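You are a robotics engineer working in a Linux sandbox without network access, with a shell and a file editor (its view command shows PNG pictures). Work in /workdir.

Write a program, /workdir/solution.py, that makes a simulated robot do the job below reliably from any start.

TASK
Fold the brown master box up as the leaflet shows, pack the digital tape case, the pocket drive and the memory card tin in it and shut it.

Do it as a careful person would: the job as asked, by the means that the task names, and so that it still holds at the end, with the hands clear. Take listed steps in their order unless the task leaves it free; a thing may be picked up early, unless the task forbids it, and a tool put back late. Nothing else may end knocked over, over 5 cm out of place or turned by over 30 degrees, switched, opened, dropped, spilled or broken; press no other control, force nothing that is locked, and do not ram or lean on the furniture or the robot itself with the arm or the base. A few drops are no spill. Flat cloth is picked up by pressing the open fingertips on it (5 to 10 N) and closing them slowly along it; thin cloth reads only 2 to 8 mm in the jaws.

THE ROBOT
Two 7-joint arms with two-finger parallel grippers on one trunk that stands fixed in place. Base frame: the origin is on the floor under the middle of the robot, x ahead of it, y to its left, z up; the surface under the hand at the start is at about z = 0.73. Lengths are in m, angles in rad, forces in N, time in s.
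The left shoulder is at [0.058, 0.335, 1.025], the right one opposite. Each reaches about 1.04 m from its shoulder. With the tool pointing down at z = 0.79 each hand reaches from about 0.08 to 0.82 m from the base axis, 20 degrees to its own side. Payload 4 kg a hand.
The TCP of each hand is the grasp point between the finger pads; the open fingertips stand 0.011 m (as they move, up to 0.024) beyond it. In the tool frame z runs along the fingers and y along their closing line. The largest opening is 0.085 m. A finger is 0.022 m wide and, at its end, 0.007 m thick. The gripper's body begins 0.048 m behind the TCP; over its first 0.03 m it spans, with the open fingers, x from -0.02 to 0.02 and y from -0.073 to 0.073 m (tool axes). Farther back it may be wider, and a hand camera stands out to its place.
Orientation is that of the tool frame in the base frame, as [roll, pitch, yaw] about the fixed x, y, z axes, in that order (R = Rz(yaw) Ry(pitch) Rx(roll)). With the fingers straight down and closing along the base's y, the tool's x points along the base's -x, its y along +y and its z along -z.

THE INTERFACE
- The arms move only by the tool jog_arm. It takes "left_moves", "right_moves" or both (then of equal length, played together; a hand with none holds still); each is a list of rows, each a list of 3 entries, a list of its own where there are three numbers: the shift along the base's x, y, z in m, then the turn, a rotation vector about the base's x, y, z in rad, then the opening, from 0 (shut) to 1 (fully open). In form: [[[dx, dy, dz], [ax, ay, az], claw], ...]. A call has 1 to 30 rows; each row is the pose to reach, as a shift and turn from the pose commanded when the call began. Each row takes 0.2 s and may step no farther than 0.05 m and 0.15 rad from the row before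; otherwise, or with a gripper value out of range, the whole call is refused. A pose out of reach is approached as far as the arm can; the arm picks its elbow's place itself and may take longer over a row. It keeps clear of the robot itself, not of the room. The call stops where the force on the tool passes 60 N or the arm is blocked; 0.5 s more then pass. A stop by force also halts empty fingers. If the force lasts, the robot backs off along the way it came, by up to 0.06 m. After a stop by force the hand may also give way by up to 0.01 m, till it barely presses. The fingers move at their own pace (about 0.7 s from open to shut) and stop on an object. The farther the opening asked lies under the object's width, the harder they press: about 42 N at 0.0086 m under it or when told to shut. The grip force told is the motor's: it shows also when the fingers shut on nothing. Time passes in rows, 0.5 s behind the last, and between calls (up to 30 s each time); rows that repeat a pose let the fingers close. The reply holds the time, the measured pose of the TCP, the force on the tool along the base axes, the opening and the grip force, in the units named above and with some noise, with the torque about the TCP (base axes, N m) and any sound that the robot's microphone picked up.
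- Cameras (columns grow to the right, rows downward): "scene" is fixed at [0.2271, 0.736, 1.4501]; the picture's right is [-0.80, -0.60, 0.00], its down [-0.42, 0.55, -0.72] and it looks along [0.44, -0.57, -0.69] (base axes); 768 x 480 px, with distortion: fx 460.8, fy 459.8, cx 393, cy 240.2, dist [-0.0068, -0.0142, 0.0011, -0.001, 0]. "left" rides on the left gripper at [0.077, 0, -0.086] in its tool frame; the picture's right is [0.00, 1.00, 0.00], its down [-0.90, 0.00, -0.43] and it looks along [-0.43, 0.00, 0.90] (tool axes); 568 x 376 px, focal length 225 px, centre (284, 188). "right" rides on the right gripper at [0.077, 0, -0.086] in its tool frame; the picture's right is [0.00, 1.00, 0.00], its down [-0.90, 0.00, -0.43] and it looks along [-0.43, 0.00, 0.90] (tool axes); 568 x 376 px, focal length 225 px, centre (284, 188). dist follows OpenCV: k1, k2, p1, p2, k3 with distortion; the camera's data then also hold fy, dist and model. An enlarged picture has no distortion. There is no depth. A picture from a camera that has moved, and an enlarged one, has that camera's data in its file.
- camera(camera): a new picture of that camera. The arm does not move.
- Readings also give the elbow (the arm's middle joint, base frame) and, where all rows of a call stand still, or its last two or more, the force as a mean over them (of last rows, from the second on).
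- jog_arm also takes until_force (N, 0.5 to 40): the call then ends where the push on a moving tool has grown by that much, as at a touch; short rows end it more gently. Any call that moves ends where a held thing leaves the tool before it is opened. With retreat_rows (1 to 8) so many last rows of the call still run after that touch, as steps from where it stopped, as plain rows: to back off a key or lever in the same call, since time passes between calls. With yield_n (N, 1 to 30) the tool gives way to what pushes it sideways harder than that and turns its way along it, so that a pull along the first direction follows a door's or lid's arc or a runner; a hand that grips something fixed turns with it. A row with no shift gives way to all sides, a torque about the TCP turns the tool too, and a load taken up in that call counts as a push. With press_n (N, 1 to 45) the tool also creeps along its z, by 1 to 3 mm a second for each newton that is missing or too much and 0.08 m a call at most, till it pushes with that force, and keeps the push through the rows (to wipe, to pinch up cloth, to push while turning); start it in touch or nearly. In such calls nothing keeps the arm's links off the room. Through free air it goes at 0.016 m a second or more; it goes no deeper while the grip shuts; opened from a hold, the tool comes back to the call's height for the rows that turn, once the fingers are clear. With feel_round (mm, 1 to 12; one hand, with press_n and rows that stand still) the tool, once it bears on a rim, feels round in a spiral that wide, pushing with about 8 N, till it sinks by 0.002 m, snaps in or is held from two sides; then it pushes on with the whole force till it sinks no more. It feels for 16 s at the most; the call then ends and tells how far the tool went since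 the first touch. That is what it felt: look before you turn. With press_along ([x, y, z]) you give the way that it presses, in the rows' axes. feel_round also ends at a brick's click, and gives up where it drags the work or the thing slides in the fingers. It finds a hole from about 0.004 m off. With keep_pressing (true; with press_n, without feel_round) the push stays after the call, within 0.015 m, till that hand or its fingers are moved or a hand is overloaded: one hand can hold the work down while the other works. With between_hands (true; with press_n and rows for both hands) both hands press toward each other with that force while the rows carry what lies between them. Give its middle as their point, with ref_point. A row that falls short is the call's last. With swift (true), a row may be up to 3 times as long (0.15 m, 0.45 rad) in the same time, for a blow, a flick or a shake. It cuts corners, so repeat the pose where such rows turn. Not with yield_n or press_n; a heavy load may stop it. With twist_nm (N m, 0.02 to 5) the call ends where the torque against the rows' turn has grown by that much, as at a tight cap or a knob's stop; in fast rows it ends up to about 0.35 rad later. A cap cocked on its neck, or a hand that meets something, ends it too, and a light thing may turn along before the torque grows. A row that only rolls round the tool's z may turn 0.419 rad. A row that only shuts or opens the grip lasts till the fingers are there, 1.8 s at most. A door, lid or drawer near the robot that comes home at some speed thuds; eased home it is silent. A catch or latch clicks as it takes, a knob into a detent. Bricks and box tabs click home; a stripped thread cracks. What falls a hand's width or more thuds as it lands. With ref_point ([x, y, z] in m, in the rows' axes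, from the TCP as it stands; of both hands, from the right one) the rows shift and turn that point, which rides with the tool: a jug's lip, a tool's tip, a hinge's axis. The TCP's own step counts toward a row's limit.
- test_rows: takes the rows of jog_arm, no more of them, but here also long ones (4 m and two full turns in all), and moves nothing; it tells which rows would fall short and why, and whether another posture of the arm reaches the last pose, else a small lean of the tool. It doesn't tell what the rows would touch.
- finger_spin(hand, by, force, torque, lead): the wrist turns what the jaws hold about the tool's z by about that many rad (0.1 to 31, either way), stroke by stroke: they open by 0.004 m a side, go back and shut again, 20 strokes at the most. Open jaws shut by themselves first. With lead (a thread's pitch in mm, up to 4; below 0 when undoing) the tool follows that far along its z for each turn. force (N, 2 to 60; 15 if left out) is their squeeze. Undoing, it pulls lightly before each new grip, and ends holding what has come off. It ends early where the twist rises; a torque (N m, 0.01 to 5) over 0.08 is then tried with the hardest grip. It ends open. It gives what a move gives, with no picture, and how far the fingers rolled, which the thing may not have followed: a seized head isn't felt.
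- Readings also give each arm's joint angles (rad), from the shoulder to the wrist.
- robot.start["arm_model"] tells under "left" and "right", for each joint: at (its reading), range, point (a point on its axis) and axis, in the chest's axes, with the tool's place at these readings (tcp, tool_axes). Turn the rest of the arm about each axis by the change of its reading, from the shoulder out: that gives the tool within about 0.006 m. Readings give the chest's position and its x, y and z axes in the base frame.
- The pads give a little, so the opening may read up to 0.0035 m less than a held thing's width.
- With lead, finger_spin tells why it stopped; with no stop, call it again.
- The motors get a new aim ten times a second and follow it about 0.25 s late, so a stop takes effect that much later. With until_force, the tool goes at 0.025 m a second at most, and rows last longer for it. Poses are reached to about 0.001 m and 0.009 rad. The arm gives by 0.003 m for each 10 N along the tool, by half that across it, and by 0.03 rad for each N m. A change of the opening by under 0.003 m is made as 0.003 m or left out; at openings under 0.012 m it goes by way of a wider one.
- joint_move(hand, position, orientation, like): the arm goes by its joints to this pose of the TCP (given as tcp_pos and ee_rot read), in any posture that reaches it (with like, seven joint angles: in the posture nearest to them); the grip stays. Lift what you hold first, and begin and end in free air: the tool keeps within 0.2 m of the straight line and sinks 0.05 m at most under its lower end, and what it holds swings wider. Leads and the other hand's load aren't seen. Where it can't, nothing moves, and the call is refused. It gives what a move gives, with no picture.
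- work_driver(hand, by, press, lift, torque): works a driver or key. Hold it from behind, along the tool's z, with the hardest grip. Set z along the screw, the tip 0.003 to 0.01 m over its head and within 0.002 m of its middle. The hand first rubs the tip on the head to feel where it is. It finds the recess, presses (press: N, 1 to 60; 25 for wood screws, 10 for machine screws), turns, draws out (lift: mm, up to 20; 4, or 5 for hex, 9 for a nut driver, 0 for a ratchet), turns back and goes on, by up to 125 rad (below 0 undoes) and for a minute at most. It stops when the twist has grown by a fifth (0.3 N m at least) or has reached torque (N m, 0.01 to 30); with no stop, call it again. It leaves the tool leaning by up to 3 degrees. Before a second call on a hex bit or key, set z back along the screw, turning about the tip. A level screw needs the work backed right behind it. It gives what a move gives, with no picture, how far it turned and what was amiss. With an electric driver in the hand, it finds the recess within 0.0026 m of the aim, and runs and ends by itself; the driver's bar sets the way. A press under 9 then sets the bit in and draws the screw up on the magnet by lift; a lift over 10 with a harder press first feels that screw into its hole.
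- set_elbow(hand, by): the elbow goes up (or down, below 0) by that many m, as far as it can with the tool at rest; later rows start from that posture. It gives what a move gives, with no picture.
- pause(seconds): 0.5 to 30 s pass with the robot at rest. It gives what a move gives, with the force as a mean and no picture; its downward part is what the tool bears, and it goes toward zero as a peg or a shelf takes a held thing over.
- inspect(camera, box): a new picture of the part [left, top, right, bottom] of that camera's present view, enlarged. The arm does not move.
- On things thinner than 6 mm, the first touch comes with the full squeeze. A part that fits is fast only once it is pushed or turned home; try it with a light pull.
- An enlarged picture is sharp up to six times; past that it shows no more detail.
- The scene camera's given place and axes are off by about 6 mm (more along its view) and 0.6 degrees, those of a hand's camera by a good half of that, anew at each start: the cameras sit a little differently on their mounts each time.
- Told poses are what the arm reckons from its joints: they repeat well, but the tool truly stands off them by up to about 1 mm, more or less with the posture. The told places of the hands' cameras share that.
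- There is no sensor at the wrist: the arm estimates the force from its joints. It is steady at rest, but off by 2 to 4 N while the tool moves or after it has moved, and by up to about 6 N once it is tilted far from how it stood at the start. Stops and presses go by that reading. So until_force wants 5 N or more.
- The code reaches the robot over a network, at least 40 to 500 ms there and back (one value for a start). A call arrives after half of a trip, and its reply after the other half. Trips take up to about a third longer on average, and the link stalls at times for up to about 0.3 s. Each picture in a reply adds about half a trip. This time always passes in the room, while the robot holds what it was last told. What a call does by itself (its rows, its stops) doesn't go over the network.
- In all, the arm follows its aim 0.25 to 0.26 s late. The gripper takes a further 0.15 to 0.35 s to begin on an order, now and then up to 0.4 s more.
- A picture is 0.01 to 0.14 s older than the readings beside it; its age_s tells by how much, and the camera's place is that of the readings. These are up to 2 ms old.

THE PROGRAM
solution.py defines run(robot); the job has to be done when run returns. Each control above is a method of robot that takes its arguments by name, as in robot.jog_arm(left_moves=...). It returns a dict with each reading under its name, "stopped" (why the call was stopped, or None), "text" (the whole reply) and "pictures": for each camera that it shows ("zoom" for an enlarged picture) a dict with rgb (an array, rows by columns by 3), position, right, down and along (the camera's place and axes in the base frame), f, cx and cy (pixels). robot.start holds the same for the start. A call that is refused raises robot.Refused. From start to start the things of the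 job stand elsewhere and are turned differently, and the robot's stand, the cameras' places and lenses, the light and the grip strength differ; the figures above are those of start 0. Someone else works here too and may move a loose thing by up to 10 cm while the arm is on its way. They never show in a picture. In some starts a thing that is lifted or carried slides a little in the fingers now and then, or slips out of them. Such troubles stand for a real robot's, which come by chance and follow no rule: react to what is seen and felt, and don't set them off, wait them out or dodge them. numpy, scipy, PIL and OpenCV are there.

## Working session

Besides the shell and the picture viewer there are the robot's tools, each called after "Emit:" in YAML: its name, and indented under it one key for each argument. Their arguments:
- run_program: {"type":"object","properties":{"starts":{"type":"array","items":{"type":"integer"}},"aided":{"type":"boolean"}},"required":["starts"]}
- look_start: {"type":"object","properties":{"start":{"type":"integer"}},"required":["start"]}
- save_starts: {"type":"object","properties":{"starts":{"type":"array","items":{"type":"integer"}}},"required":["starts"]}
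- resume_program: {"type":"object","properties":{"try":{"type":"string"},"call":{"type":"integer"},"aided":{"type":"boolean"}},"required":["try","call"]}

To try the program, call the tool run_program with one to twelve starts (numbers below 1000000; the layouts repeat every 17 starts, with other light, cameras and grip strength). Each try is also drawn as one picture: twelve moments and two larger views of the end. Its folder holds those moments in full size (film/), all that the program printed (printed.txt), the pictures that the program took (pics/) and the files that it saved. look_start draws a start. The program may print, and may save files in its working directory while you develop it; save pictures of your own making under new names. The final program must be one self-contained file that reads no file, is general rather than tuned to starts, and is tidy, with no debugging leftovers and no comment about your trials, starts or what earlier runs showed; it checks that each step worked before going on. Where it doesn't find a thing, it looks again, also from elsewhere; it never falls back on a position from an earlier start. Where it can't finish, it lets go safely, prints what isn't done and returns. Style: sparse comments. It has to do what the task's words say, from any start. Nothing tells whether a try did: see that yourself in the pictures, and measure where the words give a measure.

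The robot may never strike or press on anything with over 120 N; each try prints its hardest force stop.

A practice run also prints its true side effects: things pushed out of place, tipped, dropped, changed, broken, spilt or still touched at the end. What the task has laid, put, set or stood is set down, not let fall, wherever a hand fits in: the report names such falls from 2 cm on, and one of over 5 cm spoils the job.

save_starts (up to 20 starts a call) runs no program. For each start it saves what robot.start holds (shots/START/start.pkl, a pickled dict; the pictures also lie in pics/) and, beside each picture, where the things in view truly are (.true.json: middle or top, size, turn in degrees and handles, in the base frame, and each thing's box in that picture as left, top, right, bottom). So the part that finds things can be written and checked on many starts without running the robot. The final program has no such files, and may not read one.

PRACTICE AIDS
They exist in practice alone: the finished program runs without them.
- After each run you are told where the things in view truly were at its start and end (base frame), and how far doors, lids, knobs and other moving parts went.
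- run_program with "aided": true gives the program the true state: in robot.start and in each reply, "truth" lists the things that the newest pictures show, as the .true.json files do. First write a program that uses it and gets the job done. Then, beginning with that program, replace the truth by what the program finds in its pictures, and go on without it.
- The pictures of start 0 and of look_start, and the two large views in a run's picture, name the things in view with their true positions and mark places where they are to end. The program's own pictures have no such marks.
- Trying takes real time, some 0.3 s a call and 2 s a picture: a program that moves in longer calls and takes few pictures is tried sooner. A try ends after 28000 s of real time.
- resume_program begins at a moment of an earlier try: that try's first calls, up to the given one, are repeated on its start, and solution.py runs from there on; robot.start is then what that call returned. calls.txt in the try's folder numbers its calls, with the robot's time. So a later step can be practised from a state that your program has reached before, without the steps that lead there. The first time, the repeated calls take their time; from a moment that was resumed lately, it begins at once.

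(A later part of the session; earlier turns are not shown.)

Emit:
run_program:
  starts: [49,66,57,58]

```text
start 49: the program ran to its end; ended at 634 s after 365 calls; force stops 0; side effects: none; picture: runs/092_start49/film.png
truly, at the start (base frame, m): brown master box middle [0.566, 0.31, 0.731], turned 30.0 degrees; digital tape case middle [0.685, -0.071, 0.747], turned -106.0 degrees; brown master box inside top [0.565, 0.311, 0.733], turned 30.0 degrees; pocket drive middle [0.6, -0.047, 0.747], turned -106.0 degrees; memory card tin middle [0.515, -0.023, 0.747], turned -106.0 degrees; brown master box back wall middle [0.51, 0.408, 0.731], turned to -0.0 degrees (shut 90.0, open 0.0); brown master box left back ear middle [0.403, 0.346, 0.731], turned to 0.0 degrees (shut 90.0, open 0.0); brown master box left side middle [0.459, 0.248, 0.731], turned to 0.0 degrees (shut 90.0, open 0.0); brown master box right back ear middle [0.617, 0.468, 0.731], turned to 0.0 degrees (shut 90.0, open 0.0); brown master box lid middle [0.456, 0.502, 0.731], turned to -0.0 degrees (shut 90.0, open 0.0); brown master box right side middle [0.673, 0.371, 0.731], turned to 0.0 degrees (shut 90.0, open 0.0); masters board middle [0.6, -0.047, 0.734], turned -106.0 degrees; brown master box left lid wing middle [0.357, 0.449, 0.731], turned to 0.0 degrees (shut 90.0, open 0.0); brown master box front wall middle [0.622, 0.211, 0.731], turned to -0.0 degrees (shut 90.0, open 0.0); brown master box right lid wing middle [0.552, 0.56, 0.731], turned to 0.0 degrees (shut 90.0, open 0.0); brown master box left front ear middle [0.515, 0.151, 0.731], turned to -0.0 degrees (shut 90.0, open 0.0)
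truly, at the end (base frame, m): brown master box middle [0.537, 0.174, 0.731], turned -1.0 degrees; brown master box wall top middle [0.536, 0.09, 0.785], turned to 89.4 degrees (shut 90.0, open 0.0); masters board middle [0.6, -0.047, 0.734], turned -106.0 degrees; brown master box front wall middle [0.536, 0.087, 0.758], turned to 89.5 degrees (shut 90.0, open 0.0); brown master box inner wall middle [0.536, 0.094, 0.758], turned to 89.9 degrees (shut 90.0, open 0.0); brown master box lid flap middle [0.536, 0.099, 0.762], turned to 87.1 degrees (shut 90.0, open 0.0); brown master box back wall middle [0.538, 0.261, 0.758], turned to 87.6 degrees (shut 90.0, open 0.0); brown master box lid middle [0.537, 0.181, 0.784], turned to 92.6 degrees (shut 90.0, open 0.0); brown master box right lid wing middle [0.629, 0.176, 0.763], turned to 90.9 degrees (shut 90.0, open 0.0); brown master box left lid wing middle [0.446, 0.179, 0.763], turned to 91.6 degrees (shut 90.0, open 0.0); brown master box right side middle [0.634, 0.172, 0.758], turned to 89.3 degrees (shut 90.0, open 0.0); brown master box left side middle [0.44, 0.175, 0.758], turned to 89.3 degrees (shut 90.0, open 0.0); yellow choir t-shirt middle [0.73, -0.254, 0.763], its own corners (two of the hem, then the upper outer ends) [[0.664, -0.257, 0.731], [0.72, -0.259, 0.731], [0.758, -0.353, 0.731], [0.672, -0.176, 0.736]], the middle of its top edge [0.812, -0.26, 0.732], 20% lying open; master box leaflet middle [0.913, 0.312, 0.863], turned -92.0 degrees
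truly, parts that move: brown master box back wall turns from 90 (shut) to 0 (open) degrees: -0 at the start, -0.5 to 90.5 on the way, 87.6 at the end; brown master box left back ear turns from 90 (shut) to 0 (open) degrees: 0 at the start, -22.4 to 142.7 on the way, 89.4 at the end; brown master box left side turns from 90 (shut) to 0 (open) degrees: 0 at the start, 0 to 144.3 on the way, 89.3 at the end; brown master box right back ear turns from 90 (shut) to 0 (open) degrees: 0 at the start, -18.3 to 139.3 on the way, 89.4 at the end; brown master box lid turns from 90 (shut) to 0 (open) degrees: -0 at the start, -0 to 92.6 on the way, 92.6 at the end; brown master box right side turns from 90 (shut) to 0 (open) degrees: 0 at the start, 0 to 142.9 on the way, 89.3 at the end; brown master box left lid wing turns from 90 (shut) to 0 (open) degrees: 0 at the start, 0 to 156.7 on the way, 91.6 at the end; brown master box front wall turns from 90 (shut) to 0 (open) degrees: -0 at the start, -0.2 to 91.4 on the way, 89.5 at the end
The box is folded, packed and shut.

start 66: the program ran to its end; ended at 629 s after 363 calls; force stops 0; side effects: none; picture: runs/092_start66/film.png
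truly, at the start (base frame, m): brown master box middle [0.566, 0.31, 0.731], turned 30.0 degrees; digital tape case middle [0.685, -0.071, 0.747], turned -106.0 degrees; brown master box inside top [0.565, 0.311, 0.733], turned 30.0 degrees; pocket drive middle [0.6, -0.047, 0.747], turned -106.0 degrees; memory card tin middle [0.515, -0.023, 0.747], turned -106.0 degrees; brown master box back wall middle [0.51, 0.408, 0.731], turned to -0.0 degrees (shut 90.0, open 0.0); brown master box left side middle [0.459, 0.248, 0.731], turned to 0.0 degrees (shut 90.0, open 0.0); masters board middle [0.6, -0.047, 0.734], turned -106.0 degrees; brown master box front wall middle [0.622, 0.211, 0.731], turned to -0.0 degrees (shut 90.0, open 0.0); brown master box left back ear middle [0.403, 0.346, 0.731], turned to 0.0 degrees (shut 90.0, open 0.0); brown master box right side middle [0.673, 0.371, 0.731], turned to 0.0 degrees (shut 90.0, open 0.0); brown master box wall top middle [0.637, 0.185, 0.731], turned to -0.0 degrees (shut 90.0, open 0.0); brown master box left front ear middle [0.515, 0.151, 0.731], turned to -0.0 degrees (shut 90.0, open 0.0); brown master box right back ear middle [0.617, 0.468, 0.731], turned to 0.0 degrees (shut 90.0, open 0.0); brown master box inner wall middle [0.651, 0.16, 0.731], turned to -0.0 degrees (shut 90.0, open 0.0); brown master box right front ear middle [0.728, 0.273, 0.731], turned to -0.0 degrees (shut 90.0, open 0.0)
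truly, at the end (base frame, m): brown master box wall top middle [0.539, 0.08, 0.785], turned to 89.9 degrees (shut 90.0, open 0.0); masters board middle [0.6, -0.047, 0.734], turned -106.0 degrees; brown master box front wall middle [0.539, 0.077, 0.758], turned to 89.5 degrees (shut 90.0, open 0.0); brown master box inner wall middle [0.539, 0.084, 0.758], turned to 89.4 degrees (shut 90.0, open 0.0); brown master box lid flap middle [0.539, 0.089, 0.761], turned to 86.9 degrees (shut 90.0, open 0.0); brown master box back wall middle [0.539, 0.252, 0.758], turned to 87.6 degrees (shut 90.0, open 0.0); brown master box lid middle [0.539, 0.171, 0.784], turned to 92.8 degrees (shut 90.0, open 0.0); brown master box right lid wing middle [0.632, 0.168, 0.763], turned to 89.1 degrees (shut 90.0, open 0.0); brown master box left lid wing middle [0.448, 0.168, 0.763], turned to 90.9 degrees (shut 90.0, open 0.0); brown master box right side middle [0.636, 0.164, 0.758], turned to 89.4 degrees (shut 90.0, open 0.0); brown master box left side middle [0.443, 0.164, 0.758], turned to 89.4 degrees (shut 90.0, open 0.0); yellow choir t-shirt middle [0.73, -0.254, 0.763], its own corners (two of the hem, then the upper outer ends) [[0.664, -0.257, 0.731], [0.72, -0.259, 0.731], [0.758, -0.353, 0.731], [0.672, -0.176, 0.736]], the middle of its top edge [0.812, -0.26, 0.732], 20% lying open; master box leaflet middle [0.913, 0.312, 0.863], turned -92.0 degrees
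truly, parts that move: brown master box back wall turns from 90 (shut) to 0 (open) degrees: -0 at the start, -0.7 to 90.5 on the way, 87.6 at the end; brown master box left side turns from 90 (shut) to 0 (open) degrees: 0 at the start, 0 to 144.6 on the way, 89.4 at the end; brown master box front wall turns from 90 (shut) to 0 (open) degrees: -0 at the start, -1 to 91.1 on the way, 89.5 at the end; brown master box left back ear turns from 90 (shut) to 0 (open) degrees: 0 at the start, -23.2 to 143.2 on the way, 90 at the end; brown master box right side turns from 90 (shut) to 0 (open) degrees: 0 at the start, 0 to 143.5 on the way, 89.4 at the end; brown master box wall top turns from 90 (shut) to 0 (open) degrees: -0 at the start, -0.1 to 93.6 on the way, 89.9 at the end; brown master box left front ear turns from 90 (shut) to 0 (open) degrees: -0 at the start, -23.2 to 143.4 on the way, 89.6 at the end; brown master box right back ear turns from 90 (shut) to 0 (open) degrees: 0 at the start, -19.9 to 142.6 on the way, 89.5 at the end
The box is folded, packed and shut.

start 57: the program ran to its end; ended at 737 s after 366 calls; force stops 0; side effects: none; picture: runs/092_start57/film.png
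truly, at the start (base frame, m): brown master box middle [0.66, 0.211, 0.731], turned 20.0 degrees; digital tape case middle [0.524, -0.097, 0.747], turned 88.0 degrees; brown master box inside top [0.66, 0.213, 0.733], turned 20.0 degrees; pocket drive middle [0.612, -0.1, 0.747], turned 88.0 degrees; memory card tin middle [0.7, -0.103, 0.747], turned 88.0 degrees; masters board middle [0.612, -0.1, 0.734], turned 88.0 degrees; brown master box left back ear middle [0.506, 0.275, 0.731], turned to 0.0 degrees (shut 90.0, open 0.0); brown master box left side middle [0.545, 0.169, 0.731], turned to 0.0 degrees (shut 90.0, open 0.0); brown master box back wall middle [0.622, 0.318, 0.731], turned to -0.0 degrees (shut 90.0, open 0.0); brown master box left lid wing middle [0.478, 0.384, 0.731], turned to 0.0 degrees (shut 90.0, open 0.0); brown master box left front ear middle [0.583, 0.063, 0.731], turned to -0.0 degrees (shut 90.0, open 0.0); brown master box lid middle [0.585, 0.419, 0.731], turned to 0.0 degrees (shut 90.0, open 0.0); brown master box front wall middle [0.699, 0.105, 0.731], turned to -0.0 degrees (shut 90.0, open 0.0); brown master box inner wall middle [0.719, 0.049, 0.731], turned to -0.0 degrees (shut 90.0, open 0.0); brown master box wall top middle [0.709, 0.077, 0.731], turned to -0.0 degrees (shut 90.0, open 0.0); brown master box right back ear middle [0.738, 0.359, 0.731], turned to 0.0 degrees (shut 90.0, open 0.0)
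truly, at the end (base frame, m): brown master box wall top middle [0.544, 0.006, 0.785], turned to 87.1 degrees (shut 90.0, open 0.0); masters board middle [0.612, -0.1, 0.734], turned 88.0 degrees; brown master box front wall middle [0.544, 0.002, 0.758], turned to 89.5 degrees (shut 90.0, open 0.0); brown master box inner wall middle [0.545, 0.009, 0.759], turned to 92.2 degrees (shut 90.0, open 0.0); brown master box lid flap middle [0.545, 0.014, 0.761], turned to 86.8 degrees (shut 90.0, open 0.0); brown master box back wall middle [0.548, 0.177, 0.758], turned to 87.6 degrees (shut 90.0, open 0.0); brown master box lid middle [0.546, 0.096, 0.784], turned to 92.9 degrees (shut 90.0, open 0.0); brown master box right lid wing middle [0.638, 0.091, 0.763], turned to 90.9 degrees (shut 90.0, open 0.0); brown master box right side middle [0.643, 0.087, 0.758], turned to 89.4 degrees (shut 90.0, open 0.0); brown master box left lid wing middle [0.455, 0.095, 0.763], turned to 90.7 degrees (shut 90.0, open 0.0); brown master box left side middle [0.449, 0.091, 0.758], turned to 89.4 degrees (shut 90.0, open 0.0); yellow choir t-shirt middle [0.83, -0.354, 0.763], its own corners (two of the hem, then the upper outer ends) [[0.764, -0.357, 0.731], [0.82, -0.359, 0.731], [0.858, -0.453, 0.731], [0.772, -0.276, 0.736]], the middle of its top edge [0.912, -0.36, 0.732], 20% lying open
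truly, parts that move: brown master box left back ear turns from 90 (shut) to 0 (open) degrees: 0 at the start, -23.3 to 141.7 on the way, 90 at the end; brown master box left side turns from 90 (shut) to 0 (open) degrees: 0 at the start, -0.1 to 144.6 on the way, 89.4 at the end; brown master box back wall turns from 90 (shut) to 0 (open) degrees: -0 at the start, -1 to 90.5 on the way, 87.6 at the end; brown master box left lid wing turns from 90 (shut) to 0 (open) degrees: 0 at the start, 0 to 154.2 on the way, 90.7 at the end; brown master box left front ear turns from 90 (shut) to 0 (open) degrees: -0 at the start, -23.3 to 142.6 on the way, 89.6 at the end; brown master box lid turns from 90 (shut) to 0 (open) degrees: 0 at the start, -1.2 to 92.9 on the way, 92.9 at the end; brown master box front wall turns from 90 (shut) to 0 (open) degrees: -0 at the start, -0.2 to 91.1 on the way, 89.5 at the end; brown master box inner wall turns from 90 (shut) to 0 (open) degrees: -0 at the start, -0.9 to 119.9 on the way, 92.2 at the end
The box is folded, packed and shut.

start 58: the program ran to its end; ended at 646 s after 354 calls; force stops 0; side effects: none; picture: runs/092_start58/film.png
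truly, at the start (base frame, m): brown master box middle [0.609, 0.173, 0.731], turned 6.0 degrees; digital tape case middle [0.59, -0.176, 0.747], turned 89.0 degrees; brown master box inside top [0.609, 0.175, 0.733], turned 6.0 degrees; pocket drive middle [0.678, -0.177, 0.747], turned 89.0 degrees; memory card tin middle [0.766, -0.178, 0.747], turned 89.0 degrees; brown master box left side middle [0.486, 0.161, 0.731], turned to 0.0 degrees (shut 90.0, open 0.0); brown master box left back ear middle [0.475, 0.273, 0.731], turned to 0.0 degrees (shut 90.0, open 0.0); brown master box left front ear middle [0.497, 0.049, 0.731], turned to -0.0 degrees (shut 90.0, open 0.0); brown master box back wall middle [0.598, 0.286, 0.731], turned to -0.0 degrees (shut 90.0, open 0.0); brown master box front wall middle [0.62, 0.06, 0.731], turned to -0.0 degrees (shut 90.0, open 0.0); masters board middle [0.678, -0.177, 0.734], turned 89.0 degrees; brown master box wall top middle [0.623, 0.031, 0.731], turned to -0.0 degrees (shut 90.0, open 0.0); brown master box left lid wing middle [0.475, 0.386, 0.731], turned to 0.0 degrees (shut 90.0, open 0.0); brown master box inner wall middle [0.626, 0.001, 0.731], turned to -0.0 degrees (shut 90.0, open 0.0); brown master box right side middle [0.731, 0.185, 0.731], turned to 0.0 degrees (shut 90.0, open 0.0); brown master box lid middle [0.587, 0.393, 0.731], turned to 0.0 degrees (shut 90.0, open 0.0)
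truly, at the end (base frame, m): brown master box middle [0.54, 0.087, 0.731], turned -1.0 degrees; brown master box wall top middle [0.539, 0.004, 0.785], turned to 87.1 degrees (shut 90.0, open 0.0); brown master box front wall middle [0.539, 0.001, 0.758], turned to 89.5 degrees (shut 90.0, open 0.0); brown master box inner wall middle [0.539, 0.008, 0.759], turned to 92.1 degrees (shut 90.0, open 0.0); brown master box lid flap middle [0.539, 0.012, 0.762], turned to 87.3 degrees (shut 90.0, open 0.0); brown master box left front ear middle [0.471, 0.005, 0.758], turned to 89.6 degrees (shut 90.0, open 0.0); brown master box back wall middle [0.541, 0.175, 0.758], turned to 87.6 degrees (shut 90.0, open 0.0); masters board middle [0.678, -0.177, 0.734], turned 89.0 degrees; brown master box lid middle [0.54, 0.095, 0.784], turned to 92.4 degrees (shut 90.0, open 0.0); brown master box right lid wing middle [0.632, 0.09, 0.764], turned to 89.2 degrees (shut 90.0, open 0.0); brown master box left lid wing middle [0.448, 0.092, 0.764], turned to 90.3 degrees (shut 90.0, open 0.0); brown master box right side middle [0.637, 0.086, 0.758], turned to 89.3 degrees (shut 90.0, open 0.0); brown master box left side middle [0.443, 0.088, 0.758], turned to 89.3 degrees (shut 90.0, open 0.0); yellow choir t-shirt middle [0.83, -0.354, 0.763], its own corners (two of the hem, then the upper outer ends) [[0.764, -0.357, 0.731], [0.82, -0.359, 0.731], [0.858, -0.453, 0.731], [0.772, -0.276, 0.736]], the middle of its top edge [0.912, -0.36, 0.732], 20% lying open
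truly, parts that move: brown master box left side turns from 90 (shut) to 0 (open) degrees: 0 at the start, 0 to 145.8 on the way, 89.3 at the end; brown master box left back ear turns from 90 (shut) to 0 (open) degrees: 0 at the start, -26.5 to 142.6 on the way, 90 at the end; brown master box left front ear turns from 90 (shut) to 0 (open) degrees: -0 at the start, -26.6 to 141 on the way, 89.6 at the end; brown master box back wall turns from 90 (shut) to 0 (open) degrees: -0 at the start, -1.2 to 90.5 on the way, 87.6 at the end; brown master box front wall turns from 90 (shut) to 0 (open) degrees: -0 at the start, -0.1 to 91.3 on the way, 89.5 at the end; brown master box wall top turns from 90 (shut) to 0 (open) degrees: -0 at the start, -0.1 to 90.7 on the way, 87.1 at the end; brown master box left lid wing turns from 90 (shut) to 0 (open) degrees: 0 at the start, -0.3 to 154.2 on the way, 90.3 at the end; brown master box inner wall turns from 90 (shut) to 0 (open) degrees: -0 at the start, -1 to 121.7 on the way, 92.1 at the end
The box is folded, packed and shut.
```

```bash
cd /workdir && cp solution.py keep/final_092.py && rm -rf keep/src_092 && cp -r src keep/src_092 && md5sum solution.py runs/092_start58/solution.py
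```

```text
444dd0aafd1a20fa93e260d9db64d83e  solution.py
444dd0aafd1a20fa93e260d9db64d83e  runs/092_start58/solution.py
```

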